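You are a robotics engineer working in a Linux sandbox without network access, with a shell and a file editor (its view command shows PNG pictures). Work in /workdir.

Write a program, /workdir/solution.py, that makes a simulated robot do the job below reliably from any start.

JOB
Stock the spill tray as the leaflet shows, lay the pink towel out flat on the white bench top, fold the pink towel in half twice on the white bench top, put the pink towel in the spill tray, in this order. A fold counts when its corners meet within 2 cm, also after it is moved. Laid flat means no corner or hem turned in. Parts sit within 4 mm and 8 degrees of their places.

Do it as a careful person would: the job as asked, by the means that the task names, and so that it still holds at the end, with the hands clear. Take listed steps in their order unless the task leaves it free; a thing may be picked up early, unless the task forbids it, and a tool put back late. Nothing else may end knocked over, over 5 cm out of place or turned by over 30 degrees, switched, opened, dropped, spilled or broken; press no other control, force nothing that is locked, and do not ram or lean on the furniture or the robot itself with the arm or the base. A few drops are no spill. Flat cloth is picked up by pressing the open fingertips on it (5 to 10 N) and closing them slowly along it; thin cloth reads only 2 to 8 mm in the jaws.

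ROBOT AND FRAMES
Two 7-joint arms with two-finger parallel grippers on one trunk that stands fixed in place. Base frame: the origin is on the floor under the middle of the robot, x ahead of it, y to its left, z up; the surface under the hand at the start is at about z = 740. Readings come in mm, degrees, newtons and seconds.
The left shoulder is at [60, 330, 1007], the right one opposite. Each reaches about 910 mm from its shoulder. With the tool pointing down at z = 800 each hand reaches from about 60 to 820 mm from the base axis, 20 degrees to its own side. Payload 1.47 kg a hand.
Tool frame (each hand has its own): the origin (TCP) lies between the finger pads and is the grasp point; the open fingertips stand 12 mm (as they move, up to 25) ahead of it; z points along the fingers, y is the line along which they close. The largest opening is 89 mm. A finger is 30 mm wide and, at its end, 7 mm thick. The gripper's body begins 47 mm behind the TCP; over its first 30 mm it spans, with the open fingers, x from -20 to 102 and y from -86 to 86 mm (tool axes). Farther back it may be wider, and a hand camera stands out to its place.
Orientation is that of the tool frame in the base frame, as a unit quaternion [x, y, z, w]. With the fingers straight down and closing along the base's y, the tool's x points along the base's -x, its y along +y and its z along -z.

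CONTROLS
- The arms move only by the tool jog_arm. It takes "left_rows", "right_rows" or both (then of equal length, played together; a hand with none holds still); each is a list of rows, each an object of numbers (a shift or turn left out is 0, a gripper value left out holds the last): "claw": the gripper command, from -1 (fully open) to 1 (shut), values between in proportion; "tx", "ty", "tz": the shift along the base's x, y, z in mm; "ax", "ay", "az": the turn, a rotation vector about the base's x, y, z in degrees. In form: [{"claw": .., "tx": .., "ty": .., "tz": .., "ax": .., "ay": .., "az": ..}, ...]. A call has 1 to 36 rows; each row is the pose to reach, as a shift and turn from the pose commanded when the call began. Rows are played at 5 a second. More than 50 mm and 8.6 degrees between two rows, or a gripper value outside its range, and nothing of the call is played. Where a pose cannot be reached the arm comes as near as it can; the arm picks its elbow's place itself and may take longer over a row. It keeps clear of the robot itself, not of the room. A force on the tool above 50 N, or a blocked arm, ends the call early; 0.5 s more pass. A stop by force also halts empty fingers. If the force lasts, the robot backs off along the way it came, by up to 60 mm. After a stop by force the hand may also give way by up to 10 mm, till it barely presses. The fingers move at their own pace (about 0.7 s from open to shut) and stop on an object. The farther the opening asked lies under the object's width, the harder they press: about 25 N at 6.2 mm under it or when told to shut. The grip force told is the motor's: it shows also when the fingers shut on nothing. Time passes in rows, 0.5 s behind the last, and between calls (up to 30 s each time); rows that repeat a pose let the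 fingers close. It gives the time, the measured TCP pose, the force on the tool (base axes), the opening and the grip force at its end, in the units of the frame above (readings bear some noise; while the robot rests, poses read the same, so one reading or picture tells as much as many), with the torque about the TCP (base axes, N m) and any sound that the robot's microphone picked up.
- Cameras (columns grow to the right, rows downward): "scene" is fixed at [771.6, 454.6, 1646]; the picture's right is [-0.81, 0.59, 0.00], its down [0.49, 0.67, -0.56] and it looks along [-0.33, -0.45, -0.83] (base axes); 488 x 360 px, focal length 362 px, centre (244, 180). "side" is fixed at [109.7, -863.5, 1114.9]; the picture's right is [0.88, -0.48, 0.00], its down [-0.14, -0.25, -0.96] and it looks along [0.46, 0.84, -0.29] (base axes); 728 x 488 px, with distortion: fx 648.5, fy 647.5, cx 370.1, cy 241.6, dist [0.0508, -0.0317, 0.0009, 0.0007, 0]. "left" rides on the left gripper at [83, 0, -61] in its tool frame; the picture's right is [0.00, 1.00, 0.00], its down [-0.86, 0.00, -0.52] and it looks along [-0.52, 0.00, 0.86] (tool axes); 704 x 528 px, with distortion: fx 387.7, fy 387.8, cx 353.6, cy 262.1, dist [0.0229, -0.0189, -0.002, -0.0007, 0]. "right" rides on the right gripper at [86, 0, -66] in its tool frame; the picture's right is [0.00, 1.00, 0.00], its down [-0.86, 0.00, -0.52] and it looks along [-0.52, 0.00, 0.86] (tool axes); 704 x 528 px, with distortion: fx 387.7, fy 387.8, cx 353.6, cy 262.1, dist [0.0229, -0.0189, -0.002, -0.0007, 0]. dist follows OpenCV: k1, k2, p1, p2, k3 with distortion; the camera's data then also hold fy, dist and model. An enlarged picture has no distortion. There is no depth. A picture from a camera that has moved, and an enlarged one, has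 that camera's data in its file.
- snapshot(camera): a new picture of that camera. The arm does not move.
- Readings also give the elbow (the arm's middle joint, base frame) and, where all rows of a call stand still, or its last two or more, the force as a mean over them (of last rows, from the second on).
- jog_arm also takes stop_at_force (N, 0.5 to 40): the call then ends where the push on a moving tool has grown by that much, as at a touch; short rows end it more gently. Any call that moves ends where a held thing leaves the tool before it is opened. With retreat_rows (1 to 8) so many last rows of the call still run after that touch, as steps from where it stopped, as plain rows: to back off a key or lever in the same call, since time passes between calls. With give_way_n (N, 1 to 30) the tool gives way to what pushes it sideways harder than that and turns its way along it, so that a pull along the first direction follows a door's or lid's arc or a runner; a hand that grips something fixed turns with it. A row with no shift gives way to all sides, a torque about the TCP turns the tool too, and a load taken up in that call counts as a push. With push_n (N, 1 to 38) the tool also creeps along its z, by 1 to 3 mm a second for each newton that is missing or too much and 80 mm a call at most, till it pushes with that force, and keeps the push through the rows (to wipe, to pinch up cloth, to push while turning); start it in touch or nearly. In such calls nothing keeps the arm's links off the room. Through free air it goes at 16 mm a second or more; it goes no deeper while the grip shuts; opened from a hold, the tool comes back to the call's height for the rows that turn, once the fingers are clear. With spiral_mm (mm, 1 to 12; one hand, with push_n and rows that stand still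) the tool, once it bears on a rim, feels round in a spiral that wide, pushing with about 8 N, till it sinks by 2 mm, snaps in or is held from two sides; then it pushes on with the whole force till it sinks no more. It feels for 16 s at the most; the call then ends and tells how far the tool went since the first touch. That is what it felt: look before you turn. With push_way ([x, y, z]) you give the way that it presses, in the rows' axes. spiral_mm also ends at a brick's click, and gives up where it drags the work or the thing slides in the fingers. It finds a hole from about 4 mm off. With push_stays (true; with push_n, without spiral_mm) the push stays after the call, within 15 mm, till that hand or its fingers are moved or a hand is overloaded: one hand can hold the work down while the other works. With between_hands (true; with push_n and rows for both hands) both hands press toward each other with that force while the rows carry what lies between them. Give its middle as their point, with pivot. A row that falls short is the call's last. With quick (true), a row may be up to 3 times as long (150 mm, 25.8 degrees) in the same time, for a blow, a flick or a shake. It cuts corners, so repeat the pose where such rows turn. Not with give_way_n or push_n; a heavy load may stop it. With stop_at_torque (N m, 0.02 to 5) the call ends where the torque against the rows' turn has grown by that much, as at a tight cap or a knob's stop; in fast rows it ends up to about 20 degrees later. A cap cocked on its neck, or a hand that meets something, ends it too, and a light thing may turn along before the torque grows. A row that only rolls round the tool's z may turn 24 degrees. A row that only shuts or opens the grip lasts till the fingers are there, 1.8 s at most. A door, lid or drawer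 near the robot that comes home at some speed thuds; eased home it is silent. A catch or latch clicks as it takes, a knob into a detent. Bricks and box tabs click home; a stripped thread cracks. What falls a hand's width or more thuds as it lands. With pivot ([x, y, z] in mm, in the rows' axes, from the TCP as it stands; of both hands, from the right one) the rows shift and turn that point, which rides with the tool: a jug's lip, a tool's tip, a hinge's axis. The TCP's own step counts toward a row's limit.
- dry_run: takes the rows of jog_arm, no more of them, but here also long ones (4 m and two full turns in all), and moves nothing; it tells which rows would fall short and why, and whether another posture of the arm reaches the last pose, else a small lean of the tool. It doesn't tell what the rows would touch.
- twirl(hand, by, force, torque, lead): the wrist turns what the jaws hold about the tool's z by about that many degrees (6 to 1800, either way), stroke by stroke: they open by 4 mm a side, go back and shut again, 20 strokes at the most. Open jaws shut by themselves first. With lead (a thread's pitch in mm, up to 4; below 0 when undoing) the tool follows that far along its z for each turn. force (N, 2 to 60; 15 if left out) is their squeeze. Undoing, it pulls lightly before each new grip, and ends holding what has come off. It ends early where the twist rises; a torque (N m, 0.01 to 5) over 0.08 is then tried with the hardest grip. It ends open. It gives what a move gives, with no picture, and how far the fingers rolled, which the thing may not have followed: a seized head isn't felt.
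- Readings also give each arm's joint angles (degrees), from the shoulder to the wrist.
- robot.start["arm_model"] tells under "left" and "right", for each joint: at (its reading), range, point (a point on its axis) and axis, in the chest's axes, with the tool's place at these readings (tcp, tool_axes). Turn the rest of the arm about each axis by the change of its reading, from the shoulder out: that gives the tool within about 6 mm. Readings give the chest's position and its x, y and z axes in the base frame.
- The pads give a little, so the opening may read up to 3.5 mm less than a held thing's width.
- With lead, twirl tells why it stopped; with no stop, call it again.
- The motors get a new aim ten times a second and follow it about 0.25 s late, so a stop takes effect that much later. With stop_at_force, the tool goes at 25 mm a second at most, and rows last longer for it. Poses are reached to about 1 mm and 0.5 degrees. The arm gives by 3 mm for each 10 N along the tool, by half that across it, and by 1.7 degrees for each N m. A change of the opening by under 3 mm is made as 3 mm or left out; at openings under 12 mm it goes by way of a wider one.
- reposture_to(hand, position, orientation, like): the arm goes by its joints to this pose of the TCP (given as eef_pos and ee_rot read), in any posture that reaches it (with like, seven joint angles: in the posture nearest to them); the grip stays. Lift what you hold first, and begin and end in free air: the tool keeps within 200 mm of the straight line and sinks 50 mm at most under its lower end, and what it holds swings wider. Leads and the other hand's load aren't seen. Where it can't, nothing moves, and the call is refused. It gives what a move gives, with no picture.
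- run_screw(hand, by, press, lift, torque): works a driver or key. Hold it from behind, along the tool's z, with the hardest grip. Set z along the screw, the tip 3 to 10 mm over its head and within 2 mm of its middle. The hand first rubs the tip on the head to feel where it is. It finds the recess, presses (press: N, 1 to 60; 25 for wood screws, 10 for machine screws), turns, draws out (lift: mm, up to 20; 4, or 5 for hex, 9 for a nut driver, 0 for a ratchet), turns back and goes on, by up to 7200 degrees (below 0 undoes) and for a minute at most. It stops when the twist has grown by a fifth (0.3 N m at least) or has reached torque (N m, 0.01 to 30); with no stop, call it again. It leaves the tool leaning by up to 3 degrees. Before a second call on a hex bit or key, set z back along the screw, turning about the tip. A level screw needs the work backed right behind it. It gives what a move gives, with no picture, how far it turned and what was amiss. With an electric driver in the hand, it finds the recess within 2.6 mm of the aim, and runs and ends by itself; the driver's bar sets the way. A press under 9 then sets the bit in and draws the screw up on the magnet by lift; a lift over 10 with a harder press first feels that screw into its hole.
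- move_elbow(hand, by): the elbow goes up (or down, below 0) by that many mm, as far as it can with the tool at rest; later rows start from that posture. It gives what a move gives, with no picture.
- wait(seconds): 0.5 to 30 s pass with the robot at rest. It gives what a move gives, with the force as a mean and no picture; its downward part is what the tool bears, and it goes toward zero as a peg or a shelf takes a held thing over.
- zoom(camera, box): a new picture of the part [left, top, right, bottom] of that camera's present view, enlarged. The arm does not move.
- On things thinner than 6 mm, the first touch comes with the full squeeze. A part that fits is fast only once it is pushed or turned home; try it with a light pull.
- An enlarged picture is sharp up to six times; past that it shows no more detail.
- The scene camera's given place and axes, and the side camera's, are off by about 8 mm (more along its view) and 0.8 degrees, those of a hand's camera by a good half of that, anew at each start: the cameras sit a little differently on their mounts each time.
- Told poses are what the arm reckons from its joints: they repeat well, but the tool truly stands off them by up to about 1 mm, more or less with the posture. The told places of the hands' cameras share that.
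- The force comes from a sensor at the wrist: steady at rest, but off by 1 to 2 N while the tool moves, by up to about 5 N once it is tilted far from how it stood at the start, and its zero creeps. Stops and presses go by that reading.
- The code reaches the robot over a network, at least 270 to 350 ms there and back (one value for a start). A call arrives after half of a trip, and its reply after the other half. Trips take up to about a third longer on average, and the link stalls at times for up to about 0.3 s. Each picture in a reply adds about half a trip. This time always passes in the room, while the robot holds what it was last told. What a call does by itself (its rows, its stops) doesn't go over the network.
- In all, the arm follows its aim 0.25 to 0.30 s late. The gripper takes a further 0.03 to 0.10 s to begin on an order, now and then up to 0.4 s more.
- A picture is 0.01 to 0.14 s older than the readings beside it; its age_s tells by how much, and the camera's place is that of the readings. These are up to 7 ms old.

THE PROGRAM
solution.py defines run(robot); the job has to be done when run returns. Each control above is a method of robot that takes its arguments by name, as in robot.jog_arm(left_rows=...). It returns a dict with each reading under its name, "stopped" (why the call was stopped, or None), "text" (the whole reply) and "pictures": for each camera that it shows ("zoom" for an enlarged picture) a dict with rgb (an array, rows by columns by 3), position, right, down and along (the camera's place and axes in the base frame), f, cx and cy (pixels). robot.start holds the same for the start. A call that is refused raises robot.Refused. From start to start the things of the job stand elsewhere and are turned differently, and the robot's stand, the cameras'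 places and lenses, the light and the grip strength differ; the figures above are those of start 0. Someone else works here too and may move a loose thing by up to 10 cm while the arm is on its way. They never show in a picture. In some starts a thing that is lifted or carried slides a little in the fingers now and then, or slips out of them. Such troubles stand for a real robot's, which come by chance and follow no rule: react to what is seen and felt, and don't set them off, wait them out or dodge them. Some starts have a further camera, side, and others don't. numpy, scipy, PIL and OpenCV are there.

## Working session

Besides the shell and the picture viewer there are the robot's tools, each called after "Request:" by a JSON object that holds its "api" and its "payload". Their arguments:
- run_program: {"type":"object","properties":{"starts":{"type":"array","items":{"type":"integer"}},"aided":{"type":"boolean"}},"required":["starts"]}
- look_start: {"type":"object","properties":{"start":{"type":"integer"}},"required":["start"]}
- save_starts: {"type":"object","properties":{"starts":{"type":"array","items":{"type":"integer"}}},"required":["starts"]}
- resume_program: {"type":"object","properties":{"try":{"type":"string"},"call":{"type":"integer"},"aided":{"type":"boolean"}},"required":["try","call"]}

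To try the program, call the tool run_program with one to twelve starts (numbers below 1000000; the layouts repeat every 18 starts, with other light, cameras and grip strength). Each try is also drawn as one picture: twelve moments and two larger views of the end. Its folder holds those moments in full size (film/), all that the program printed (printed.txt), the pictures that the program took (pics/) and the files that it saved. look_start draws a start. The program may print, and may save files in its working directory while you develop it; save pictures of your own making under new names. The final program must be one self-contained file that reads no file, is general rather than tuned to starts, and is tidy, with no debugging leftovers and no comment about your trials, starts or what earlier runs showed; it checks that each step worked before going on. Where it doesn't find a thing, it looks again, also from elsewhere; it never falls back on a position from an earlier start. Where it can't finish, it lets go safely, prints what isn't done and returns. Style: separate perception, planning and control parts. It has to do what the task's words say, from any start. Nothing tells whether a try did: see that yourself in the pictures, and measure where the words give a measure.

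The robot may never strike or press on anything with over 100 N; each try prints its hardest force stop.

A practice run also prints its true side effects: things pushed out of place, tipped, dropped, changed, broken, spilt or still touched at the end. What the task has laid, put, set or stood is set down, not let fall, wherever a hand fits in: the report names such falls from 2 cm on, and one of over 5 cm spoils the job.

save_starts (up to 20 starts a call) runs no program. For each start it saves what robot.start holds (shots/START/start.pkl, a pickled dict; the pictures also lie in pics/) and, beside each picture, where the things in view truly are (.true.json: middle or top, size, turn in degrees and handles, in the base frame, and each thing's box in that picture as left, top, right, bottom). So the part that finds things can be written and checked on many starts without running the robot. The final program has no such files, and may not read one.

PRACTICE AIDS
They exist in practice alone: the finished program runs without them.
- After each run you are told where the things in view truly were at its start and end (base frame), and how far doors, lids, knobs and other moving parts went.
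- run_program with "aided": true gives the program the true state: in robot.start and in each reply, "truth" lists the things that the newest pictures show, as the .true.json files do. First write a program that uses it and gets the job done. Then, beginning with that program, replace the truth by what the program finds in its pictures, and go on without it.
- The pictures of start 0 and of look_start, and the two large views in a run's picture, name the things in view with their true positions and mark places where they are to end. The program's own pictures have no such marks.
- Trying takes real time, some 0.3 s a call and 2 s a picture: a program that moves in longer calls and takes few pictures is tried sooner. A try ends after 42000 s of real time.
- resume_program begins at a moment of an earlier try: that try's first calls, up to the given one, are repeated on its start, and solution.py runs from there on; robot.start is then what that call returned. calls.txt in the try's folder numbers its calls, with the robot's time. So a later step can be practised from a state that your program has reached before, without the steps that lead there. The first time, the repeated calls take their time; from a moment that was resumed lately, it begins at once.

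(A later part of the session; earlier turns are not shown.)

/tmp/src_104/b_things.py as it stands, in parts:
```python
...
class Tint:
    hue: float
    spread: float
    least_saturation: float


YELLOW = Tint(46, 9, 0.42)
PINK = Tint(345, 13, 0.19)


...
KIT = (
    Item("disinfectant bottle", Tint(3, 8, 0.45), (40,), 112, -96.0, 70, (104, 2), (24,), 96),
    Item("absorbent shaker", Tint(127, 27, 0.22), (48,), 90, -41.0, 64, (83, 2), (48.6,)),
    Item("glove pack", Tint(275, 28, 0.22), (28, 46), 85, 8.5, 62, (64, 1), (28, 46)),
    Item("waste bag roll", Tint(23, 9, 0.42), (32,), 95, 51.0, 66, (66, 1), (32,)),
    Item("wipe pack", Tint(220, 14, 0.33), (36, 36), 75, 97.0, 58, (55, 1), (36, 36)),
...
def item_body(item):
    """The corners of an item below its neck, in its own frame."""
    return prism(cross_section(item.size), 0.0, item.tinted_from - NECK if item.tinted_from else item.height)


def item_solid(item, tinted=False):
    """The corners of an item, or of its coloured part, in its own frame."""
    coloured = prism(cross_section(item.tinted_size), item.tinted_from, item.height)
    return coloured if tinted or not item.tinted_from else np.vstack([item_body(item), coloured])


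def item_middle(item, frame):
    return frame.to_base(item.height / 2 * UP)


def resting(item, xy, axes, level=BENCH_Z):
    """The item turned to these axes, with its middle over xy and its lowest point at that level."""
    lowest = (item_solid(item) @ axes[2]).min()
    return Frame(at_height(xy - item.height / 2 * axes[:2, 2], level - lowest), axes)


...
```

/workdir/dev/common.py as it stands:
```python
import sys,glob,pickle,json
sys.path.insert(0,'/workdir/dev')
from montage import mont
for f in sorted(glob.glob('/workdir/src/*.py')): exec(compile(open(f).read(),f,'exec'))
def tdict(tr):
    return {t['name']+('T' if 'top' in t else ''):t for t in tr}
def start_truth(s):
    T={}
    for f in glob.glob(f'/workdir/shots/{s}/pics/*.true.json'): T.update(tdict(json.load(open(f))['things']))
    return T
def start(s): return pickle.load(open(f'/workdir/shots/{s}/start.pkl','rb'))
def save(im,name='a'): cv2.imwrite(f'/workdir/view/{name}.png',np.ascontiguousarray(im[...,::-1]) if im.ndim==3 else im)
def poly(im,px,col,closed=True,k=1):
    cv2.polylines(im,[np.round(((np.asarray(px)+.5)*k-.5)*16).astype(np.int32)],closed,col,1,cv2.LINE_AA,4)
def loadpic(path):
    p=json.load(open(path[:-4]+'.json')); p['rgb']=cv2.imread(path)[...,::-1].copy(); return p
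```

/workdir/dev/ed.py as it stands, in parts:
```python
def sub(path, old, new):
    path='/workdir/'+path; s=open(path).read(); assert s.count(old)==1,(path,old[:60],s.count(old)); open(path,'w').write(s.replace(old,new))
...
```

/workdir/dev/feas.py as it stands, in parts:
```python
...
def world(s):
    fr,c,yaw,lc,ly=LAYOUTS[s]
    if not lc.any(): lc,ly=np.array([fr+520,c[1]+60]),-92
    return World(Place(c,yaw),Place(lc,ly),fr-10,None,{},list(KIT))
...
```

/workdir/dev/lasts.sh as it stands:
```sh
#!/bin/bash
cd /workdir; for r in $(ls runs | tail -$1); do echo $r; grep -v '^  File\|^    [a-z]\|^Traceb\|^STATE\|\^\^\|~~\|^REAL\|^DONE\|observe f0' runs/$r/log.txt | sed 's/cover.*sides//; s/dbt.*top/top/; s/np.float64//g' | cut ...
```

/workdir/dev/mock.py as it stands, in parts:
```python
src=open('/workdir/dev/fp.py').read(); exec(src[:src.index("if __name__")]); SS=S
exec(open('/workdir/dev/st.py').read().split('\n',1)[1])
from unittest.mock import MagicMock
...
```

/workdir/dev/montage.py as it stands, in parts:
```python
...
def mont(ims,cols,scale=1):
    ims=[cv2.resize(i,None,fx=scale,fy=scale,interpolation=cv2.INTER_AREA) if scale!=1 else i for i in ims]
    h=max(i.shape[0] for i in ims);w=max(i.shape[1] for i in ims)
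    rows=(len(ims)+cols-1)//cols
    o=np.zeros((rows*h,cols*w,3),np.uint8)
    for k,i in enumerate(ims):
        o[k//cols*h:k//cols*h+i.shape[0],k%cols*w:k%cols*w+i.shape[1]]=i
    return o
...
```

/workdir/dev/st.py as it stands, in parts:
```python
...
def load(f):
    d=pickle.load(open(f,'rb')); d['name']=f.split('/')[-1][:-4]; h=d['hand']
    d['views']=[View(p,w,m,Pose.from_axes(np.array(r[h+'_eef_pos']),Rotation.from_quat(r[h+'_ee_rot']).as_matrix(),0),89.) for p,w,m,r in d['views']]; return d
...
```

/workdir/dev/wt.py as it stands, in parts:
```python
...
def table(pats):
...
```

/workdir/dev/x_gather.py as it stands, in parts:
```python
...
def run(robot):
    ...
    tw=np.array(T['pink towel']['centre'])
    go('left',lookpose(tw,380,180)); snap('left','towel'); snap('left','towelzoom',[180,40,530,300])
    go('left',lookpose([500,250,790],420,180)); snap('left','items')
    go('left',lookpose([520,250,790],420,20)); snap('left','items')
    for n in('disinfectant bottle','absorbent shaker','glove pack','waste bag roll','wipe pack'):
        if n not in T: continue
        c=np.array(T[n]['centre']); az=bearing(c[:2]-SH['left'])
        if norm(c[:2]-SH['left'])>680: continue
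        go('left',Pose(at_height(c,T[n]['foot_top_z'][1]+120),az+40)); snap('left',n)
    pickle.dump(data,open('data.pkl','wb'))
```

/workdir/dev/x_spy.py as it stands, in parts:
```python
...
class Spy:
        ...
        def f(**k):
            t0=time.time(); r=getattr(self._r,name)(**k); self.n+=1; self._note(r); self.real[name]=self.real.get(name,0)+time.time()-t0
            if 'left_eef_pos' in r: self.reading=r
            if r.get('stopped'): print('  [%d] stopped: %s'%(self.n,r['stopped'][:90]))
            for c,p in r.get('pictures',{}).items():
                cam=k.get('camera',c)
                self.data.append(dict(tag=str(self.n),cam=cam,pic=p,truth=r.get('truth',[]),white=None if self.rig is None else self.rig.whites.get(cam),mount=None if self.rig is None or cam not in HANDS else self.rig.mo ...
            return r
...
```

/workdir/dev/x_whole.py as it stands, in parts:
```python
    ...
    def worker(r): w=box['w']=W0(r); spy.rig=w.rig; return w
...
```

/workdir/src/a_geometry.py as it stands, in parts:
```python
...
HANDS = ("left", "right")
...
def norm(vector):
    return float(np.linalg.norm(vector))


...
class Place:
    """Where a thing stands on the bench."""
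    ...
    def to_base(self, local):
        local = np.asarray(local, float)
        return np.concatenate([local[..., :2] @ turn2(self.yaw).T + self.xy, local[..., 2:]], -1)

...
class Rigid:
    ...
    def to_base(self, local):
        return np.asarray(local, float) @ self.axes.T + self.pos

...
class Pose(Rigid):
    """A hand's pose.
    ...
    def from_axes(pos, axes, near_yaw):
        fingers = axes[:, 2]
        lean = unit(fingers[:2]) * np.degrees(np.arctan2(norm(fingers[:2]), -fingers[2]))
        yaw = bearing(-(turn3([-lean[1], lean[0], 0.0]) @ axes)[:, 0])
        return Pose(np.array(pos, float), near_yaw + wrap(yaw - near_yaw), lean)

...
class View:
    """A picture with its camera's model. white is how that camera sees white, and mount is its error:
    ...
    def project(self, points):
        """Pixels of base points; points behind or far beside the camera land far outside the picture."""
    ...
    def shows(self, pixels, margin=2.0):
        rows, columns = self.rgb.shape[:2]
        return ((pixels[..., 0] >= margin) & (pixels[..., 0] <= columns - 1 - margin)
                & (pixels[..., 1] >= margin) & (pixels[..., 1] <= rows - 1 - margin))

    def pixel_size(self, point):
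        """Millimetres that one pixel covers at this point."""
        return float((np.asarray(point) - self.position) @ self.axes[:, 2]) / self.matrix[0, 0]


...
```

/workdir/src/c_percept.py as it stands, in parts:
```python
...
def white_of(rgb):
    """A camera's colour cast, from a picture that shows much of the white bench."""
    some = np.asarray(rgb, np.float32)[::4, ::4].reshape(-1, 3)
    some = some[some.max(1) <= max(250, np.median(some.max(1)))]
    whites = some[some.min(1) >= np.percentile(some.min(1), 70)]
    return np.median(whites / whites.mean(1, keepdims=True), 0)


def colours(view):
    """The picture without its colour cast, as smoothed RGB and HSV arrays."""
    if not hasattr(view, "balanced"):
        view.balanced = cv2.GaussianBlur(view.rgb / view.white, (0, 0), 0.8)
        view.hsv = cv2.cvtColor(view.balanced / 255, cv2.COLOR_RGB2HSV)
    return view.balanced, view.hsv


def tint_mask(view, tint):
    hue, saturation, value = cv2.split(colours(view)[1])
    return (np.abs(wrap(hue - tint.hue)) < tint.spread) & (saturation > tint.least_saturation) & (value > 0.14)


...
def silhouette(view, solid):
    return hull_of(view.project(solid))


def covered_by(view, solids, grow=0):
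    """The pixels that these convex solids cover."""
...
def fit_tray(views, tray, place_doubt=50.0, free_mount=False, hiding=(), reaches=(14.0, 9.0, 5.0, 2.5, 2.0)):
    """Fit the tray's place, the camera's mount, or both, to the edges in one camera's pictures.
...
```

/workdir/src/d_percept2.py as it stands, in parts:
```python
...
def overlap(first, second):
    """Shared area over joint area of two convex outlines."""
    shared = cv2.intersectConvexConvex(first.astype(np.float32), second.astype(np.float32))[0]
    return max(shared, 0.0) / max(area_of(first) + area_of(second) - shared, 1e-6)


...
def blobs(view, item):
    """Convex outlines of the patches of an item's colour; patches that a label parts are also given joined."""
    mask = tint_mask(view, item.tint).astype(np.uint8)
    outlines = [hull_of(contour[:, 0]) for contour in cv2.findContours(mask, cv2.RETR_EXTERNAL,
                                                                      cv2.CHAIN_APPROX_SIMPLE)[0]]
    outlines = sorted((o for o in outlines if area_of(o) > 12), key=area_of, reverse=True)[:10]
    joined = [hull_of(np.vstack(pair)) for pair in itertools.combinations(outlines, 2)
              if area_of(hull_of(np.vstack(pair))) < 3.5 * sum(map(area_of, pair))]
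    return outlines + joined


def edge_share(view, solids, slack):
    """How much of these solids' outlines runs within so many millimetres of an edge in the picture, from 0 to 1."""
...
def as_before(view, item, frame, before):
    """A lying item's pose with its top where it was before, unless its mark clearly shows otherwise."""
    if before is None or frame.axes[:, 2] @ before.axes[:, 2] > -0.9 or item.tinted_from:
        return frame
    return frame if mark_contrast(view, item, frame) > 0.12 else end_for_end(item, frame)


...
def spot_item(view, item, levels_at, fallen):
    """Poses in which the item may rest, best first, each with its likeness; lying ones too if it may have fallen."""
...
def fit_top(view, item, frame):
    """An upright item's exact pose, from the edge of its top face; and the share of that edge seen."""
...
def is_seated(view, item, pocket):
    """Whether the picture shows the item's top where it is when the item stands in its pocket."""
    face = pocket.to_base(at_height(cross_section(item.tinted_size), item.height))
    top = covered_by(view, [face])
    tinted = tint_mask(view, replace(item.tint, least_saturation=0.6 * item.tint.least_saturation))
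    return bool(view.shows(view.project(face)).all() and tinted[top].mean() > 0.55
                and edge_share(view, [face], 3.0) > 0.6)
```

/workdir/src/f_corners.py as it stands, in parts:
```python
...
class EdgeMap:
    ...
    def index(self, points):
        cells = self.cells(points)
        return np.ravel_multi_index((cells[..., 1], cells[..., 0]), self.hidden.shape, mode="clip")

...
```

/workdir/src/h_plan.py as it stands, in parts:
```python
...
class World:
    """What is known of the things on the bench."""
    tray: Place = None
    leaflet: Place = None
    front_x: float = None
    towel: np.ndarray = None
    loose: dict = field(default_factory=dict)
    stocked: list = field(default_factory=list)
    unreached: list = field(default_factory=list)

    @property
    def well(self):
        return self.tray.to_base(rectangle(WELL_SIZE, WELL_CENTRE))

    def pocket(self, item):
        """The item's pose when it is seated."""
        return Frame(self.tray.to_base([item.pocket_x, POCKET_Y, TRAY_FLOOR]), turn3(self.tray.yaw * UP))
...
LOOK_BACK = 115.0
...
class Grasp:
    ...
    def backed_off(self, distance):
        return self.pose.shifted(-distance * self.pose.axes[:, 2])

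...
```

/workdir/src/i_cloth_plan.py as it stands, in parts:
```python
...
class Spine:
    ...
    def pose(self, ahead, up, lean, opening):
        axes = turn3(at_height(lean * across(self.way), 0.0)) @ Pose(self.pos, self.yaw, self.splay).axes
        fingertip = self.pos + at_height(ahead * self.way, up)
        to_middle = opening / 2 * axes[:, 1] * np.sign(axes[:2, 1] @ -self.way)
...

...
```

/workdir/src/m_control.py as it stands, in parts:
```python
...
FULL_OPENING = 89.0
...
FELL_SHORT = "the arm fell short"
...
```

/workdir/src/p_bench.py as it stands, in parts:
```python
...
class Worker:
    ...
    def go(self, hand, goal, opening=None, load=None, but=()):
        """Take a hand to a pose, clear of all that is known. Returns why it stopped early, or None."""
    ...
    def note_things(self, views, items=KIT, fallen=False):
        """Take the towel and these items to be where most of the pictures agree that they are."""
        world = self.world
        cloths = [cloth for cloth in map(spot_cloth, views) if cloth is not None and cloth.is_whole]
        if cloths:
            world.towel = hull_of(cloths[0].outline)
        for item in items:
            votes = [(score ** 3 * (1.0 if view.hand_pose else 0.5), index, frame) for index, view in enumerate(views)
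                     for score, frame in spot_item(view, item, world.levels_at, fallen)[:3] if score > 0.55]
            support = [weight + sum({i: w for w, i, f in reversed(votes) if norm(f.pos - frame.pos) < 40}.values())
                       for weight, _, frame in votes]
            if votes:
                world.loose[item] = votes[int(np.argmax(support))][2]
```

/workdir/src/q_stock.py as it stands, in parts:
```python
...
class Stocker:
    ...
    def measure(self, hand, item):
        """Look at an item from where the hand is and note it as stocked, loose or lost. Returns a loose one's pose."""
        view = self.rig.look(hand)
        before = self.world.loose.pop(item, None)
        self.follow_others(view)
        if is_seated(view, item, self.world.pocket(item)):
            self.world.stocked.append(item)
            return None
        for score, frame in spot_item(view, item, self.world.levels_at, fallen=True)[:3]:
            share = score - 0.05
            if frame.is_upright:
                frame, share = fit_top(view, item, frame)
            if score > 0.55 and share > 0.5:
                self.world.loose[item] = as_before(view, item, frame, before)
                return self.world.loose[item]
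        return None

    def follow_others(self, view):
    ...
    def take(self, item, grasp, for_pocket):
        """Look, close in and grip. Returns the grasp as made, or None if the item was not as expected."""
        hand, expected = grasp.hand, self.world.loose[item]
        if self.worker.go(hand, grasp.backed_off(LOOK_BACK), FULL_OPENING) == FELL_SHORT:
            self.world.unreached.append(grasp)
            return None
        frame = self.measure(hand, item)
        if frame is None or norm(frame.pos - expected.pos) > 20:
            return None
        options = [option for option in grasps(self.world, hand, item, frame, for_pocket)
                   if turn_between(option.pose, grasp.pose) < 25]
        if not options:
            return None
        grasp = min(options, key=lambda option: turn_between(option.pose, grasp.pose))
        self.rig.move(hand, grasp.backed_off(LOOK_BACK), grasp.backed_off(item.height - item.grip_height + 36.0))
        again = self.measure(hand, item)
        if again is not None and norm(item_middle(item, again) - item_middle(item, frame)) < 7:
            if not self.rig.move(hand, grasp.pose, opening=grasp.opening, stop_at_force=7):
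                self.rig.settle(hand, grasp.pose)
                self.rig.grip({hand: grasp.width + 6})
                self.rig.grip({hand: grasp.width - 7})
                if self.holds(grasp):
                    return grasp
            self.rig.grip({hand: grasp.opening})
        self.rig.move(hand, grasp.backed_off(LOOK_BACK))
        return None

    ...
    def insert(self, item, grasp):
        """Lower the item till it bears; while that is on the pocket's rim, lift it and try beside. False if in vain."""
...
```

View /workdir/view/a.png

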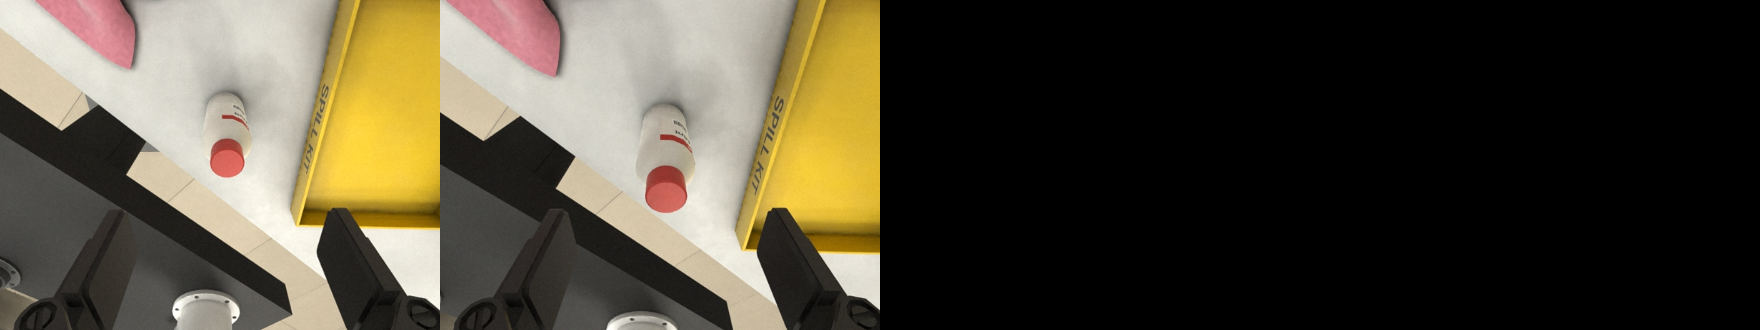

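```bash
cd /workdir && export OMP_NUM_THREADS=1 OPENBLAS_NUM_THREADS=1 && cat > dev/b86.py <<'E'
exec(open('/workdir/dev/st.py').read())
R='/workdir/runs/132_start86/pics/'; wh={c:white_of(loadpic(R+n)['rgb']) for c,n in(('right','008_right.png'),('scene','006_scene.png'))}
tray=Place(np.array([505.,-258]),-137); w=World(tray,Place(np.array([800.,-150]),-90),278)
cal=[View(loadpic(R+n+'_right.png'),wh['right']) for n in('011','013','017','020')]; _,mount,sh=fit_tray(cal,tray,free_mount=True); it=KIT[0]; true=resting(it,np.array([364,-84.]),np.eye(3)); ims=[]
for n in('063_right','076_right','080_right','083_right','084_scene','087_right'):
    c=n[4:]; v=View(loadpic(R+n+'.png'),wh[c],mount if c=='right' else None); res=spot_item(v,it,w.levels_at,True)[:3]
    print(n,[(round(s,2),item_middle(it,f).round().tolist(),round(fit_top(v,it,f)[1],2)) for s,f in res],'true: overlap',max([overlap(silhouette(v,true.to_base(item_solid(it,True))),b) for b in blobs(v,it)]+[0]),'edge',edge_share(v,[true.to_base(item_body(it))],1.5))
    im=v.rgb.copy(); m=tint_mask(v,it.tint); im2=im.copy(); im2[m]=(0,255,0); p=v.project(item_middle(it,true)); r=75/v.pixel_size(true.pos); k=130/r
    print('   hsv cap',np.median(colours(v)[1][covered_by(v,[true.to_base(item_solid(it,True))])],0).round(2).tolist() if v.shows(p) else '')
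    ims.append(np.vstack([cv2.warpAffine(x,np.array([[k,0,130-k*p[0]],[0,k,130-k*p[1]]]),(260,260)) for x in(im,im2)])[...,::-1])
cv2.imwrite('/workdir/view/a.png',mont(ims,6))
E
python3 dev/b86.py
```

```text
063_right [(0.9, [360.0, -80.0, 796.0], 0.8), (0.6, [368.0, -74.0, 796.0], 0.61), (0.23, [406.0, -107.0, 760.0], 0.0)] true: overlap 0.5515612924605028 edge 0.525256906236921
   hsv cap [3.440000057220459, 0.5199999809265137, 0.7699999809265137]
076_right [(0.83, [364.0, -84.0, 796.0], 0.0)] true: overlap 0.8284654373535506 edge 0.9613545227050782
   hsv cap [3.25, 0.5899999737739563, 0.7300000190734863]
080_right [(0.78, [358.0, -76.0, 760.0], 0.53)] true: overlap 0.7681396376512738 edge 0.9315090179443359
   hsv cap [2.9100000858306885, 0.5199999809265137, 0.8199999928474426]
083_right [(0.84, [343.0, -20.0, 760.0], 0.0), (0.53, [370.0, -105.0, 796.0], 0.88), (0.18, [376.0, -9.0, 760.0], 0.0)] true: overlap 0.746881939524396 edge 1.0
   hsv cap [4.75, 0.550000011920929, 0.6499999761581421]
084_scene [(0.85, [334.0, 65.0, 760.0], 0.0)] true: overlap 0.03620520358966459 edge 0.9459662437438965
   hsv cap [271.3699951171875, 0.05000000074505806, 0.5799999833106995]
087_right [] true: overlap 0.021593406477472554 edge 1.0
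   hsv cap [4.800000190734863, 0.5400000214576721, 0.4300000071525574]
```

View /workdir/view/a.png

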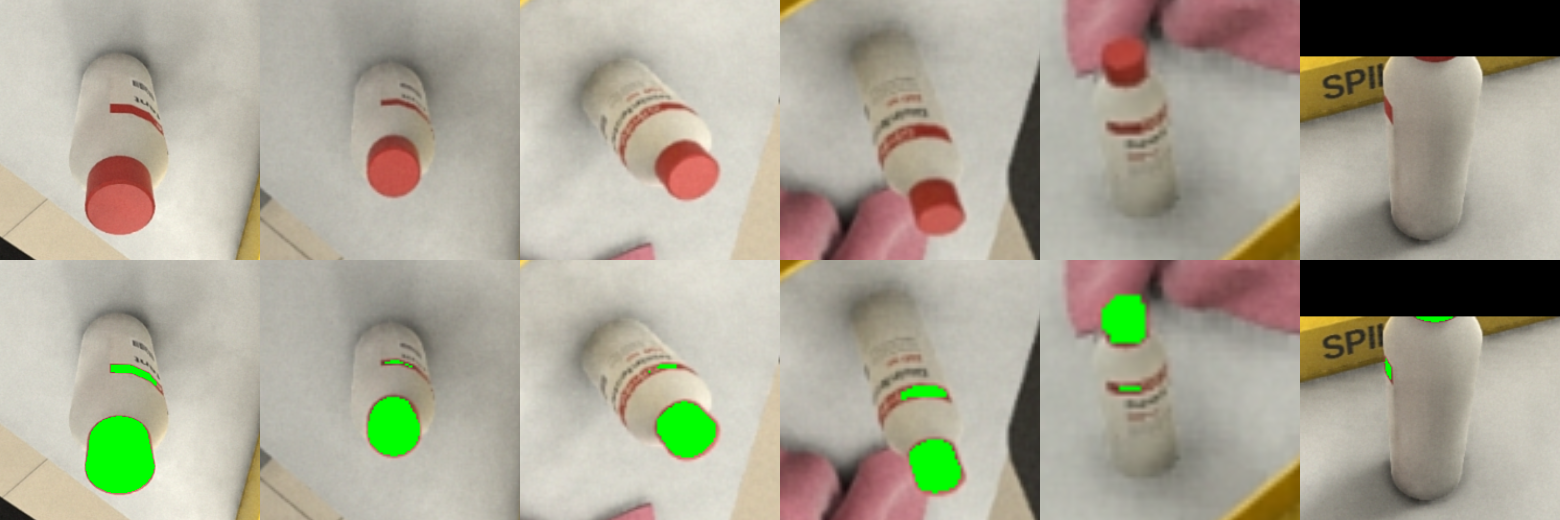

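```bash
cd /workdir && sed -n '/^def spot_in_hand/,/^def is_seated/p' src/d_percept2.py; sed -n '/^def along_outline/,/^def find/p' src/c_percept.py; grep -l "spot_item" dev/*.py; ls runs | awk -F_ '{print $1}' | uniq -c | awk '$1>5{printf "%s:%s ",$2,$1}'; du -sm runs/0[0-5]*/data.pkl | awk '$1>30' | wc -l
```

```text
def spot_in_hand(view, item, held):
    """Where a held item now sits in the tool frame: it may have slid down, or swung between the pads."""
    hand = view.hand_pose
    parts = [item_body(item), at_height(cross_section(item.tinted_size), item.height)]
    patches, tinted = blobs(view, item), tint_mask(view, item.tint)

    def moved(slide, swing):
        turn = turn3([0.0, swing, 0.0])
        return Frame(turn @ (held.pos - slide * hand.axes[2]), turn @ held.axes)

    def edges(frame):
        return edge_share(view, [hand.carrying(frame).to_base(part) for part in parts], 2.0)

    def colour(frame):
        solid = hand.carrying(frame).to_base(item_solid(item, tinted=True))
        if item.tinted_from:
            inside = tinted[covered_by(view, [solid])]
            return (inside.sum() + 0.8 * 2000) / (inside.size + 2000)
        drawn = hull_of(np.minimum(silhouette(view, solid), view.rgb.shape[1::-1]))
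        return max([0.0] + [overlap(drawn, patch) for patch in patches])

    def best_of(swings):
        frames = [moved(slide, swing) for slide in np.arange(0.0, 47.0, 2.0) for swing in swings]
        return max(frames, key=lambda frame: edges(frame) + colour(frame))

    slid = best_of([0.0])
    if edges(slid) > 0.6:
        return slid
    swung = best_of(np.arange(-60.0, 61.0, 6.0))
    return swung if edges(swung) > edges(slid) + 0.15 else slid


def fit_outline(view, image, solid_at, guess, doubt):
    """Fit the numbers that place a convex solid to the edges in an image of the view.

    Returns them, and the share of the solid's outline that was seen where it should be.
    """
    guess = values = np.array(guess, float)
    steps = 0.1 * np.eye(len(guess))

    def misses(numbers):
        return np.append(outside_by(silhouette(view, solid_at(numbers)), edge), (numbers - guess) / doubt)

    def slopes(numbers):
        return np.array([(misses(numbers + step) - misses(numbers - step)) / 0.2 for step in steps]).T

    for reach in (9.0, 6.0, 4.0, 2.5):
        pixels, ways = along_outline(silhouette(view, solid_at(values)), 2.0)
        normals = -across(ways.T).T
        offsets, good = find_edges(image, pixels, normals, reach, 3.0)
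        good &= clear_pixels(view, pixels, reach + 2)
        if good.sum() < 12:
            return guess, 0.0
        edge = (pixels + offsets[:, None] * normals)[good]
        values = least_squares(misses, values, slopes, loss="cauchy", f_scale=reach / 4, max_nfev=15).x
    return values, float((np.abs(misses(values)[:len(edge)]) < 1.5).sum() / len(pixels))


def fit_top(view, item, frame):
    """An upright item's exact pose, from the edge of its top face; and the share of that edge seen."""
    def face(numbers):
        outline = cross_section(np.add(item.tinted_size, numbers[3]))
        return Place(numbers[:2], numbers[2]).to_base(at_height(outline, frame.pos[2] + item.height))

    image = np.dstack([tint_strength(view, item.tint), 0.4 * brightness(view)])
    values, share = fit_outline(view, image, face, [*frame.pos[:2], frame.yaw, 0.0],
                                np.array([50.0, 50.0, 0.01 if item.is_round else 50.0, 1.0]))
    return Frame(at_height(values, frame.pos[2]), turn3(values[2] * UP)), share if abs(values[3]) < 3.0 else 0.0


def is_seated(view, item, pocket):
def along_outline(outline, spacing):
    """Evenly spaced points on a closed outline, with the way that it runs at each."""
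    points, ways = [], []
    for first, second in zip(outline, np.roll(outline, -1, 0)):
        count = max(int(norm(second - first) / spacing), 1)
        points.append(first + np.outer((np.arange(count) + 0.5) / count, second - first))
        ways.append(np.tile(unit(second - first), (count, 1)))
    return np.concatenate(points), np.concatenate(ways)


def find_edges(image, pixels, normals, reach, least_step):
dev/b86.py
dev/t10.py
005:6 026:12 027:12 048:12 070:12 073:12 082:12 090:12 101:12 129:12 132:12 0
```

```bash
cd /workdir && cat dev/t10.py | head -30; sed -n '/^class Grasp/,/^def upright_holds/p;/^def grasps/,/^def pocket_pose/p' src/h_plan.py; du -sm runs/0[0-5]*/data.pkl 2>/dev/null| awk '{printf "%s:%s ",substr($2,6,11),$1}' | cut -c1-600; ls runs/027_start*/pics | head -12 | tr '\n' ' '; ls runs/132_start86/pics | grep -c true; ls shots | wc -l
```

```text
exec(open('/workdir/dev/t3.py').read().split("if __name__")[0])
# offline check of item spotting on saved close looks
for run in ['005_start0','005_start3','005_start4','005_start5']:
    d=pickle.load(open(f'runs/{run}/data.pkl','rb')); TT={}
    for e in d:
        TT.update(tdict(e['truth']))
        h=e['cam']
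        if h not in HANDS or e['reading'][h+'_opening']<60 or e['reading'][h+'_eef_pos'][2]>1000: continue
        v=dview(e,e.get('mount')); T=tdict(e['truth'])
        W=World(Place(np.array(TT['spill tray']['centre'][:2]),TT['spill tray']['yaw']),Place(np.array([900.,-200]),-90),220)
        for it in KIT:
            t=T.get(it.name)
            if not t or norm(v.hand_pose.to_local(t['centre'])[:2])>25: continue
            t0=time.process_time(); c=spot_item(v,it,W.levels_at,True)
            if not c: print(run,e['tag'],it.name,'NONE'); continue
            sc,f=c[0]; sh=-1
            if f.is_upright: f,sh=fit_top(v,it,f)
            er=item_middle(it,f)-t['centre']
            if not f.is_upright or sh<0.6 or sc<0.7 or norm(er)>3.5: print(run,e['tag'],it.name[:8],round(sc,2),round(sh,2),er,f.is_upright,t['tilt'],round(time.process_time()-t0,1))
print('done',time.process_time()-t0)
class Grasp:
    """A hand's pose on an item; held is the item's pose in the tool frame."""
    hand: str
    pose: Pose
    width: float
    held: Frame
    cost: float = 0.0

    @property
    def opening(self):
        return min(self.width + 34.0, 89.0)

    def backed_off(self, distance):
        return self.pose.shifted(-distance * self.pose.axes[:, 2])

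    def is_like(self, other):
        return (self.hand == other.hand and norm(self.pose.pos - other.pose.pos) < 30
                and turn_between(self.pose, other.pose) < 20)

    def pose_for(self, frame, near_yaw):
        """The hand's pose that brings the held item to this pose."""
        axes = frame.axes @ self.held.axes.T
        return Pose.from_axes(frame.pos - axes @ self.held.pos, axes, near_yaw)


def upright_holds(item, frame, leans):
def grasps(world, hand, item, frame, for_pocket=False, count=None):
    """Ways for a hand to take an item, best first, among all or the first so many kinds of hold;
    for the pocket, only those from straight above that fit it."""
    hard = Obstacles(world.solids(but=[item], towel=False))
    soft = Obstacles(world.solids(but=[item]))
    if frame.is_upright:
        holds = upright_holds(item, frame, (0,) if for_pocket else LEANS)
    else:
        holds = [] if for_pocket else lying_holds(item, frame)
    found = []
    for pos, yaw, lean, width, cost in holds[:count]:
        pose = Pose(pos, wound(hand, pos, yaw), lean)
        grasp = Grasp(hand, pose, width, pose.relative(frame))
        if for_pocket and width != item.size[-1] or any(map(grasp.is_like, world.unreached)):
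            continue
        if not all(can_take(hand, p) for p in (pose, pose.shifted(60 * UP), grasp.backed_off(LOOK_BACK))):
            continue
        swept = np.array([grasp.backed_off(d).to_base(hand_points(grasp.opening)) for d in (0, 30, 70, LOOK_BACK)])
        gap = hard.gap(swept)
        if gap > 4:
            cost += 2 * max(25 - gap, 0) + max(10 - soft.gap(swept), 0) + abs(pose.yaw - middle_yaw(hand, pos)) / 40
            found.append(replace(grasp, cost=cost))
    return sorted(found, key=lambda grasp: grasp.cost)


def pocket_pose(world, item):
003_start0/:18 003_start4/:18 003_start8/:17 005_start1/:15 005_start2/:14 006_start0/:17 007_start0/:14 008_start0/:12 009_start0/:4 010_start0/:5 011_start0/:5 012_start0/:9 013_start0/:5 014_start0/:10 015_start0/:11 016_start0/:13 017_start0/:8 018_start0/:8 019_start0/:8 020_start0/:10 021_start0/:6 022_start0/:6 023_start0/:6 024_start0/:6 025_start0/:6 026_start10:5 026_start2/:23 029_start17:29 030_start17:18 031_start17:20 032_start17:11 033_start17:15 034_start17:14 035_start17:13 036_start17:5 037_start17:14 038_start17:13 039_start17:11 040_start17:12 041_start17:11 042_start17:11 
0
18ls: cannot access 'runs/027_start*/pics': No such file or directory
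```

```bash
cd /workdir && export OMP_NUM_THREADS=1 OPENBLAS_NUM_THREADS=1 && cat > dev/items.py <<'E'
exec(open('/workdir/dev/st.py').read())
def one(f):
    out=[]; tray=None
    for e in pickle.load(open(f,'rb')):
        T={t['name']:t for t in e['truth'] if 'centre' in t}; h=e['cam']; r=e['reading']
        if 'spill tray' in T: tray=Place(np.array(T['spill tray']['centre'][:2]),T['spill tray']['yaw'])
        if h not in HANDS or tray is None or e.get('mount') is None or not e['mount'].any() or r[h+'_opening']<60: continue
        v=View(e['pic'],e['white'] if e.get('white') is not None else white_of(e['pic']['rgb']),e['mount'],Pose.from_axes(np.array(r[h+'_eef_pos']),Rotation.from_quat(r[h+'_ee_rot']).as_matrix(),0),r[h+'_opening']); W=World(tray,Place(np.array([900.,-200]),-90),220)
        for it in KIT:
            t=T.get(it.name)
            if not t or not v.shows(v.project(t['centre']),60) or 742<t['foot_top_z'][0]<746 or (it!=KIT[0] and t['tilt']<45 and hash((e['tag'].count('1'),it.height))%4): continue
            c=spot_item(v,it,W.levels_at,True)
            out.append((KIT.index(it),t['tilt']>45,c[0][0] if c else 0,norm(item_middle(it,c[0][1])-t['centre']) if c else 99))
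    return out
from multiprocessing import Pool
with Pool(2) as p: A=np.array(sum(p.map(one,glob.glob('/workdir/runs/00[35]*/data.pkl')+glob.glob('/workdir/runs/026*/data.pkl')+glob.glob('/workdir/runs/0[12][0369]*/data.pkl')+['/workdir/runs/129_start74/data.pkl'],1),[]))
for b in(0,1):
    for ly in(0,1):
        a=A[((A[:,0]>0)==b)&(A[:,1]==ly)]
        if len(a): print('other' if b else 'bottle','lying' if ly else 'up',len(a),'ok',(a[:,3]<12).sum(),'score %.2f err %.1f'%tuple(a[a[:,3]<12,2:].mean(0)),'confident wrong',((a[:,3]>12)&(a[:,2]>.55)).sum())
E
time python3 dev/items.py; python3 - <<'E'
import sys; sys.path.insert(0,'dev')
from ed import *
sub('src/b_things.py','''    least_saturation: float
''','''    least_saturation: float

    @property
    def faded(self):
        return replace(self, least_saturation=0.6 * self.least_saturation)
''')
sub('src/d_percept2.py','replace(item.tint, least_saturation=0.6 * item.tint.least_saturation)','item.tint.faded')
sub('src/d_percept2.py','''    mask = tint_mask(view, item.tint).astype(np.uint8)
''','''    mask = cv2.dilate(tint_mask(view, item.tint).astype(np.uint8), np.ones((3, 3))) * tint_mask(view, item.tint.faded)
''')
E
python3 dev/items.py; python3 dev/b86.py | grep -v hsv | cut -c1-150
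```

```text
bottle up 20 ok 20 score 0.88 err 1.4 confident wrong 0
bottle lying 8 ok 8 score 0.73 err 3.0 confident wrong 0
other up 19 ok 13 score 0.88 err 2.7 confident wrong 4
other lying 26 ok 26 score 0.89 err 0.7 confident wrong 0
bottle up 20 ok 20 score 0.95 err 1.4 confident wrong 0
bottle lying 8 ok 8 score 0.81 err 3.0 confident wrong 0
other up 19 ok 14 score 0.91 err 2.9 confident wrong 3
other lying 26 ok 26 score 0.91 err 0.8 confident wrong 0
063_right [(0.95, [359.0, -80.0, 796.0], 0.8), (0.59, [368.0, -74.0, 796.0], 0.61), (0.28, [407.0, -102.0, 760.0], 0.0)] true: overlap 0.5542202751915
076_right [(0.92, [364.0, -84.0, 796.0], 0.0), (0.62, [370.0, -79.0, 796.0], 0.0)] true: overlap 0.9188606356521891 edge 0.9613545227050782
080_right [(0.89, [364.0, -84.0, 796.0], 0.0), (0.62, [368.0, -92.0, 796.0], 0.0)] true: overlap 0.8858182144567259 edge 0.9315090179443359
083_right [(0.88, [364.0, -84.0, 796.0], 0.94), (0.51, [370.0, -104.0, 796.0], 0.88), (0.27, [375.0, -10.0, 760.0], 0.0)] true: overlap 0.877380529559
084_scene [(0.87, [345.0, -76.0, 796.0], 0.72)] true: overlap 0.06659035801365754 edge 0.9459662437438965
087_right [] true: overlap 0.028996860126891715 edge 1.0
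real	0m3.508s
user	0m4.675s
sys	0m0.434s
```

```bash
cd /workdir && export OMP_NUM_THREADS=1 OPENBLAS_NUM_THREADS=1 && python3 - <<'E'
import sys; sys.path.insert(0,'dev')
from ed import *
p='src/q_stock.py'
sub(p,'''            share = score - 0.05
            if frame.is_upright:
                frame, share = fit_top(view, item, frame)
            if score > 0.55 and share > 0.5:
                self.world.loose[item] = as_before(view, item, frame, before)
                return self.world.loose[item]
        return None
''','''            exact, share = fit_top(view, item, frame) if frame.is_upright else (frame, score - 0.05)
            if score > 0.55 and share > 0.5:
                self.world.loose[item] = as_before(view, item, exact, before)
                return self.world.loose[item]
            if score > 0.8:
                self.world.loose[item] = frame
                break
        return None
''')
sub(p,'''        """Look at an item from where the hand is and note it as stocked, loose or lost. Returns a loose one's pose."""''','''        """Look at an item from where the hand is and note it as stocked, loose or lost.
        Returns a loose one's pose, if that could be measured exactly."""''')
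sub(p,'''        if self.worker.go(hand, grasp.backed_off(LOOK_BACK), FULL_OPENING) == FELL_SHORT:
            self.world.unreached.append(grasp)
            return None
        frame = self.measure(hand, item)
''','''        arrived = self.worker.go(hand, grasp.backed_off(LOOK_BACK), FULL_OPENING) != FELL_SHORT
        frame = self.measure(hand, item) if arrived else None
        if frame is None:
            self.world.failed_grasps.append(grasp)
''')
sub('src/h_plan.py','    unreached: list','    failed_grasps: list')
sub('src/h_plan.py','world.unreached','world.failed_grasps')
sub('src/p_bench.py','''                     for score, frame in spot_item(view, item, world.levels_at, fallen)[:3] if score > 0.55]
            support = [weight + sum({i: w for w, i, f in reversed(votes) if norm(f.pos - frame.pos) < 40}.values())
                       for weight, _, frame in votes]
            if votes:
                world.loose[item] = votes[int(np.argmax(support))][2]''','''                     for score, frame in spot_item(view, item, world.levels_at, fallen)[:3] if score > 0.55]XX''')
s=open('src/p_bench.py').read(); a=s.index('            votes = [(score ** 3'); b=s.index('XX')
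open('src/p_bench.py','w').write(s[:a]+'''            frame = agreed_pose(views, item, world.levels_at, fallen)
            if frame is not None:
                world.loose[item] = frame'''+s[b+2:])
sub('src/d_percept2.py','def spot_in_hand(','''def agreed_pose(views, item, levels_at, fallen):
    """The item's pose on which most of these pictures agree, or None."""
    votes = [[(score ** 3 * (1.0 if view.hand_pose else 0.5), frame) for lying in {False, fallen}
              for score, frame in spot_item(view, item, levels_at, lying)[:3] if score > 0.55] for view in views]

    def support(vote):
        own, frame = vote
        return own + sum(max([weight for weight, other in of_view if other.is_upright == frame.is_upright
                              and norm(other.pos - frame.pos) < 40], default=0.0) for of_view in votes)
    return max(itertools.chain(*votes), key=support, default=(0.0, None))[1]


def spot_in_hand(''')
E
cat >> dev/b86.py <<'E'
vs=[View(loadpic(R+n+'.png'),wh[n[4:]],mount if n[4:]=='right' else None) for n in('080_right','083_right','084_scene')]; print(agreed_pose(vs,it,w.levels_at,True).pos,agreed_pose(vs[:1],KIT[2],w.levels_at,True))
E
python3 dev/b86.py | tail -1
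cat > dev/reg3.py <<'E'
import sys,re; sys.path.insert(0,'/workdir/dev'); import warnings; warnings.simplefilter('ignore')
from wt import table; import numpy as np; from scipy.spatial.distance import pdist
np.set_printoptions(precision=1,suppress=True,linewidth=170)
R=[r for r in table(sys.argv[1:]) if len(r['rel'])>1 and len(r['rel'][1])==3]
for r in R:
    L=open(r['run']+'/log.txt').read(); L=L[L.index('[%d t'%r['at'][0]):]
    r['rl']=[np.array(eval(x)) for x in re.findall(r'(?:before|after) release (\[\[.*?\]\])',L)[:4]]
    r['f1'],r['f2']=np.array(r['rel'][0]),np.array(r['rel'][1]); r['rd']=[float(x) for x in r['read'][1].split('/')]
rel=lambda a:(a[1:,:2]-a[0,:2])
for r in sorted(R,key=lambda r:r['rd'][1]): print(r['start'].rjust(3),r['rd'],r['f1'][0],'held',rel(r['rl'][0])[1:,0],r['rl'][0][2:,2],'let go',rel(r['rl'][1])[1:,0],r['rl'][1][2:,2],'end',r['f2'][1:,0])
for n,a in(('f1',[r['f1'] for r in R]),('letgo',[rel(r['rl'][1]) for r in R]),('f2',[r['f2'] for r in R]),('smooth d',[r['f2']-rel(r['rl'][1]) for r in R]),('transfer',[np.array(r['rel'][2])-r['f2'] for r in R if len(r['rel'])>2])): print(n,len(a),np.mean(a,0).ravel(),np.std(a,0).ravel())
E
python3 dev/reg3.py '132_*'
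```

```text
       [ 0. ,  0. ,  1. ]]))
 87 [6.9, 6.9] [ 2 13] held [-35 -45] [48 19] let go [ 6 -5] [12 19] end [ 7 -8]
 87 [6.4, 7.6] [ 8 18] held [-30 -43] [48 23] let go [11 12] [14 22] end [10 12]
 96 [11.2, 7.6] [ 0 12] held [-36 -58] [48 23] let go [ 1 -9] [17 29] end [ 2 -7]
101 [10.7, 7.6] [10 13] held [-46 -46] [45 30] let go [  1 -19] [14 20] end [  1 -16]
 97 [11.2, 7.7] [ 4 15] held [-37 -43] [47 23] let go [ 6 -8] [13 18] end [ 5 -7]
 88 [11.2, 8.0] [ 8 14] held [-35 -46] [49 27] let go [ 0 -9] [15 27] end [ 0 -6]
101 [10.7, 8.0] [ 5 15] held [-35 -55] [47 25] let go [ 1 -8] [12 25] end [ 1 -7]
 94 [11.2, 8.4] [ 6 11] held [-38 -56] [50 25] let go [ 5 -9] [14 30] end [ 5 -8]
 95 [10.8, 8.4] [ 6 19] held [-30 -36] [47 21] let go [13  8] [15 25] end [12  8]
101 [11.1, 8.4] [ 6 14] held [-36 -43] [54 32] let go [ 2 -9] [15 20] end [  1 -12]
 88 [6.0, 8.5] [10 16] held [-27 -49] [48 20] let go [6 2] [ 9 27] end [ 5 -1]
 88 [7.2, 8.5] [13 14] held [-26 -43] [48 26] let go [7 1] [10 17] end [ 6 -2]
 85 [12.0, 8.7] [13 14] held [-34 -42] [53 23] let go [ 5 -8] [17 27] end [ 6 -9]
 89 [10.9, 9.1] [11  9] held [-40 -41] [52 33] let go [  1 -13] [16 19] end [  1 -14]
 89 [10.4, 9.1] [ 7 11] held [-43 -43] [45 26] let go [  2 -14] [15 20] end [  1 -15]
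 87 [10.8, 9.7] [ 6 10] held [-39 -57] [49 25] let go [  3 -14] [20 30] end [  3 -12]
 87 [11.3, 9.9] [-4 10] held [-40 -53] [49 27] let go [  0 -12] [17 25] end [  0 -12]
 95 [7.2, 9.9] [10 10] held [-40 -47] [53 37] let go [ 2 -7] [14 22] end [ 3 -6]
 97 [10.9, 9.9] [ 4 16] held [-49 -46] [40 26] let go [ -6 -13] [23 25] end [ -5 -12]
 85 [7.2, 10.1] [ 8 14] held [-33 -52] [48 26] let go [  4 -10] [11 31] end [ 3 -6]
101 [11.1, 10.1] [ 2 14] held [-36 -38] [45 34] let go [ 5 -9] [16 21] end [ 5 -9]
 84 [11.2, 10.2] [ 6 13] held [-37 -50] [53 27] let go [  3 -11] [17 25] end [  3 -10]
 94 [10.8, 10.3] [ 7 10] held [-36 -50] [50 25] let go [ 4 -9] [18 27] end [ 3 -9]
 94 [7.3, 10.3] [ 8 12] held [-37 -53] [51 28] let go [9 5] [11 26] end [10  7]
 89 [10.9, 10.4] [ 5 13] held [-34 -54] [46 25] let go [ -2 -11] [15 26] end [ -3 -13]
 88 [11.2, 10.5] [ 4 14] held [-38 -54] [48 26] let go [ -3 -14] [13 30] end [ -3 -12]
 95 [8.1, 10.5] [ 7 12] held [-35 -49] [48 26] let go [  1 -14] [12 30] end [  1 -13]
 84 [11.2, 10.9] [ 7 18] held [-45 -56] [42 23] let go [  1 -32] [23 24] end [  2 -33]
 84 [6.7, 11.2] [14 14] held [-39 -47] [46 33] let go [ -6 -13] [13 20] end [ -7 -15]
 85 [10.8, 11.2] [-5 13] held [-36 -54] [50 24] let go [  3 -13] [19 34] end [  3 -10]
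 74 [6.7, 11.3] [ 5 14] held [-39 -56] [49 25] let go [ 3 -6] [14 29] end [ 4 -6]
 94 [10.8, 11.7] [ 3 13] held [-48 -48] [43 30] let go [  1 -18] [14 19] end [  2 -18]
f1 32 [ 6.1 13.4 -0.4  2.6] [4.2 2.4 3.  2.8]
letgo 32 [ 2.8 -0.4  2.8  1.1 -9.  -1.8] [2.8 2.9 4.1 3.6 8.  2.9]
f2 32 [ 2.7 -0.2  2.7  1.  -8.8 -0.6] [2.9 2.9 4.  3.5 8.  3.2]
smooth d 32 [-0.   0.2 -0.1 -0.1  0.2  1.2] [0.6 0.9 0.8 0.7 1.9 2. ]
transfer 19 [ 6.5 -5.3  2.8 -3.6  0.5  0.8] [6.4 3.5 7.  4.1 7.  4.7]
```

```bash
cd /workdir && export OMP_NUM_THREADS=1 OPENBLAS_NUM_THREADS=1 && cat > dev/opt.py <<'E'
import sys,re,itertools; sys.path.insert(0,'/workdir/dev'); import warnings; warnings.simplefilter('ignore')
from wt import table; import numpy as np
np.set_printoptions(precision=2,suppress=True,linewidth=170)
R=[r for r in table(sys.argv[1:]) if len(r['rel'])>1 and len(r['rel'][1])==3]
B=np.array([r['rel'][1] for r in R],float); D=np.array([np.subtract(r['rel'][2],r['rel'][1]) for r in R if len(r['rel'])>2],float)
def M(a): a=np.concatenate([0*a[...,:1,:],a],-2); return np.linalg.norm(a[...,None,:]-a[...,None,:,:],axis=-1).max((-1,-2))
ok=lambda m:1/(1+np.exp((m-18.3)/.7))
def P(g,d,a,b):
    x=B+[[d,a],[g-d,a+b],[g,b]]; return (ok(M(x))[:,None]*ok(M(x[:,None]+D))).mean(),ok(M(x)).mean()
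print(P(0,0,0,0)); S=sorted(((P(*p),p) for p in itertools.product(range(0,12,2),range(-6,9,2),range(0,7,2),range(-4,5,2))),reverse=True)
for s in S[:5]: print(np.round(s[0],2),s[1])
for g in range(0,12,2): print(g,[round(P(g,d,0,0)[0],2) for d in(-4,-2,0,2,4)])
for r in R:
    if len(r['rel'])>2:
        L=open(r['run']+'/log.txt').read(); L=L[L.index('[%d t'%r['at'][1]):]
        print(r['start'].rjust(3),r['read'][2],np.subtract(r['rel'][2],r['rel'][1]).ravel(),*re.findall(r'(?:before|after) release (\[\[.*?\]\])',L)[:2])
E
python3 dev/opt.py '132_*' | sed 's/np.float64//g'; python3 dev/cv5.py test '132_*'
```

```text
((0.27119766243414917), (0.8986993882749477))
[0.56 0.87] (8, 2, 4, -2)
[0.56 0.87] (8, 2, 4, -4)
[0.56 0.9 ] (8, 2, 2, -2)
[0.56 0.9 ] (8, 2, 2, -4)
[0.56 0.9 ] (10, 4, 4, -2)
0 [(0.27), (0.31), (0.27), (0.19), (0.11)]
2 [(0.28), (0.36), (0.36), (0.27), (0.17)]
4 [(0.26), (0.38), (0.43), (0.37), (0.25)]
6 [(0.24), (0.36), (0.46), (0.45), (0.34)]
8 [(0.2), (0.34), (0.46), (0.5), (0.43)]
10 [(0.14), (0.3), (0.43), (0.51), (0.49)]
 74 16.1 [ 2 -6 -2 -6 -5 -6] [[-38,30,51],[-48,45,63],[-66,50,72],[-109,34,66]] [[8,50,4],[15,45,6],[9,46,15],[-4,46,28]]
 84 18.2 [10 -4  1 -1  1  5] [[-41,42,47],[-44,43,52],[-61,48,75],[-93,48,65]] [[3,57,4],[15,51,8],[7,59,18],[-6,60,23]]
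 84 15.7 [12 -7 16 -8 11 -1] [[-43,47,50],[-48,45,64],[-84,50,77],[-102,43,63]] [[-8,60,4],[7,54,7],[1,57,14],[-12,58,24]]
 85 15.6 [11 -7  5 -6  3  0] [[-43,56,49],[-48,53,57],[-63,47,64],[-111,46,54]] [[-3,63,4],[10,57,8],[5,52,17],[-10,61,29]]
 85 15.6 [-2  1 -4  0 -7  4] [[-33,47,37],[-46,50,51],[-59,46,66],[-111,37,65]] [[12,48,4],[14,49,9],[11,49,15],[-1,52,36]]
 87 15.6 [-2  2 -2  5 -4  9] [[-17,29,40],[-48,48,63],[-61,48,73],[-112,55,53]] [[10,56,4],[8,52,11],[7,53,19],[-6,63,23]]
 87 14.7 [ 14  -6  15 -10  10  -3] [[-36,51,45],[-42,50,53],[-57,50,63],[-109,44,59]] [[1,57,4],[16,52,5],[19,48,12],[0,55,29]]
 88 16.8 [ 11 -12  10 -10   9  -8] [[-41,45,54],[-46,46,60],[-69,50,74],[-104,44,61]] [[-3,61,4],[9,50,8],[4,51,15],[-6,53,29]]
 88 17.5 [ 3 -6  0  0 -5  5] [[-41,35,58],[-49,36,57],[-62,51,69],[-115,37,62]] [[9,52,4],[12,45,10],[9,56,18],[-2,56,24]]
 89 16.0 [ 3 -6 -1 -5 -4  2] [[-32,38,51],[-58,51,66],[-58,50,72],[-106,42,64]] [[13,56,5],[14,54,11],[13,55,17],[-5,56,21]]
 89 17.6 [ 9 -3  2  1  1  8] [[-41,47,51],[-47,49,64],[-53,48,68],[-100,51,59]] [[-6,58,4],[3,57,9],[-2,61,14],[-19,62,21]]
 89 15.7 [ 0 -6 -2 -7 -7 -2] [[-45,34,46],[-44,33,59],[-97,58,65],[-109,46,54]] [[8,58,4],[11,50,9],[3,53,15],[-12,59,24]]
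 94 15.6 [12 -5  6 -2  3  1] [[-43,44,51],[-50,50,66],[-68,51,68],[-109,39,60]] [[6,50,4],[21,50,7],[17,47,16],[1,50,28]]
 94 15.2 [ 23 -13  16  -9  13  -7] [[-32,47,45],[-47,47,58],[-63,49,63],[-106,35,65]] [[-8,57,4],[16,45,6],[11,48,12],[-4,49,24]]
 95 16.8 [ 4 -7  0 -6  0 -2] [[-27,43,47],[-48,45,59],[-68,51,62],[-112,34,55]] [[8,55,4],[14,46,8],[9,51,14],[-5,52,31]]
 96 15.2 [ 9 -4  8 -2 11  0] [[-29,37,27],[-39,43,49],[-69,43,75],[-100,46,67]] [[-9,47,4],[4,47,5],[1,47,15],[-5,51,28]]
 97 16.6 [ 2 -6 -6 -1 -7  5] [[-30,39,36],[-42,41,53],[-83,41,75],[-118,45,49]] [[11,54,4],[13,49,10],[0,52,21],[-8,56,25]]
101 16.4 [ 1 -2 -3 -2 -6  2] [[-30,38,39],[-43,46,61],[-64,55,65],[-103,41,65]] [[8,55,4],[13,50,9],[9,47,15],[-7,51,24]]
101 16.0 [ 1 -4 -6  0 -8  4] [[-29,44,51],[-52,59,56],[-58,53,69],[-118,41,52]] [[15,59,5],[17,57,11],[10,60,19],[-5,60,22]]
 recall 0.953 |err| 0.70 under>3 1 over>3 0 of 51, 1.3s
85_03_bench v8 C40 D36 A23 D5 B3 M 16/17
87_01_bench v8 C42 D23 b10 B-0 C-1 M 8/12
87_02_bench v7 C42 D31 A16 C1 d0 M 15/15
88_03_bench v7 C44 D29 A8 d2 b-1 M 8/10
88_06_bench v8 C42 D27 b10 c-0 d-1 M 10/11
94_01_bench v8 B43 D35 C23 _5 d5 M 14/13
94_02_tray v7 D46 C38 B37 _6 _3 M 21/20
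94_05_bench v8 D42 C32 A17 d1 b-2 M 10/10
95_03_bench v9 A43 D35 C32 d8 B3 M 16/16
96_02_tray v7 D43 B38 C22 b5 a2 M 10/13
least true [2.4 3.  3.4 3.5 3.6 4.7 5.1 5.2 5.4 5.7 6.  6.8 7.4 7.9] extra [ 4.5  4.6  5.1  5.5  5.7  6.3  6.5  6.5  7.8 10.2]
```

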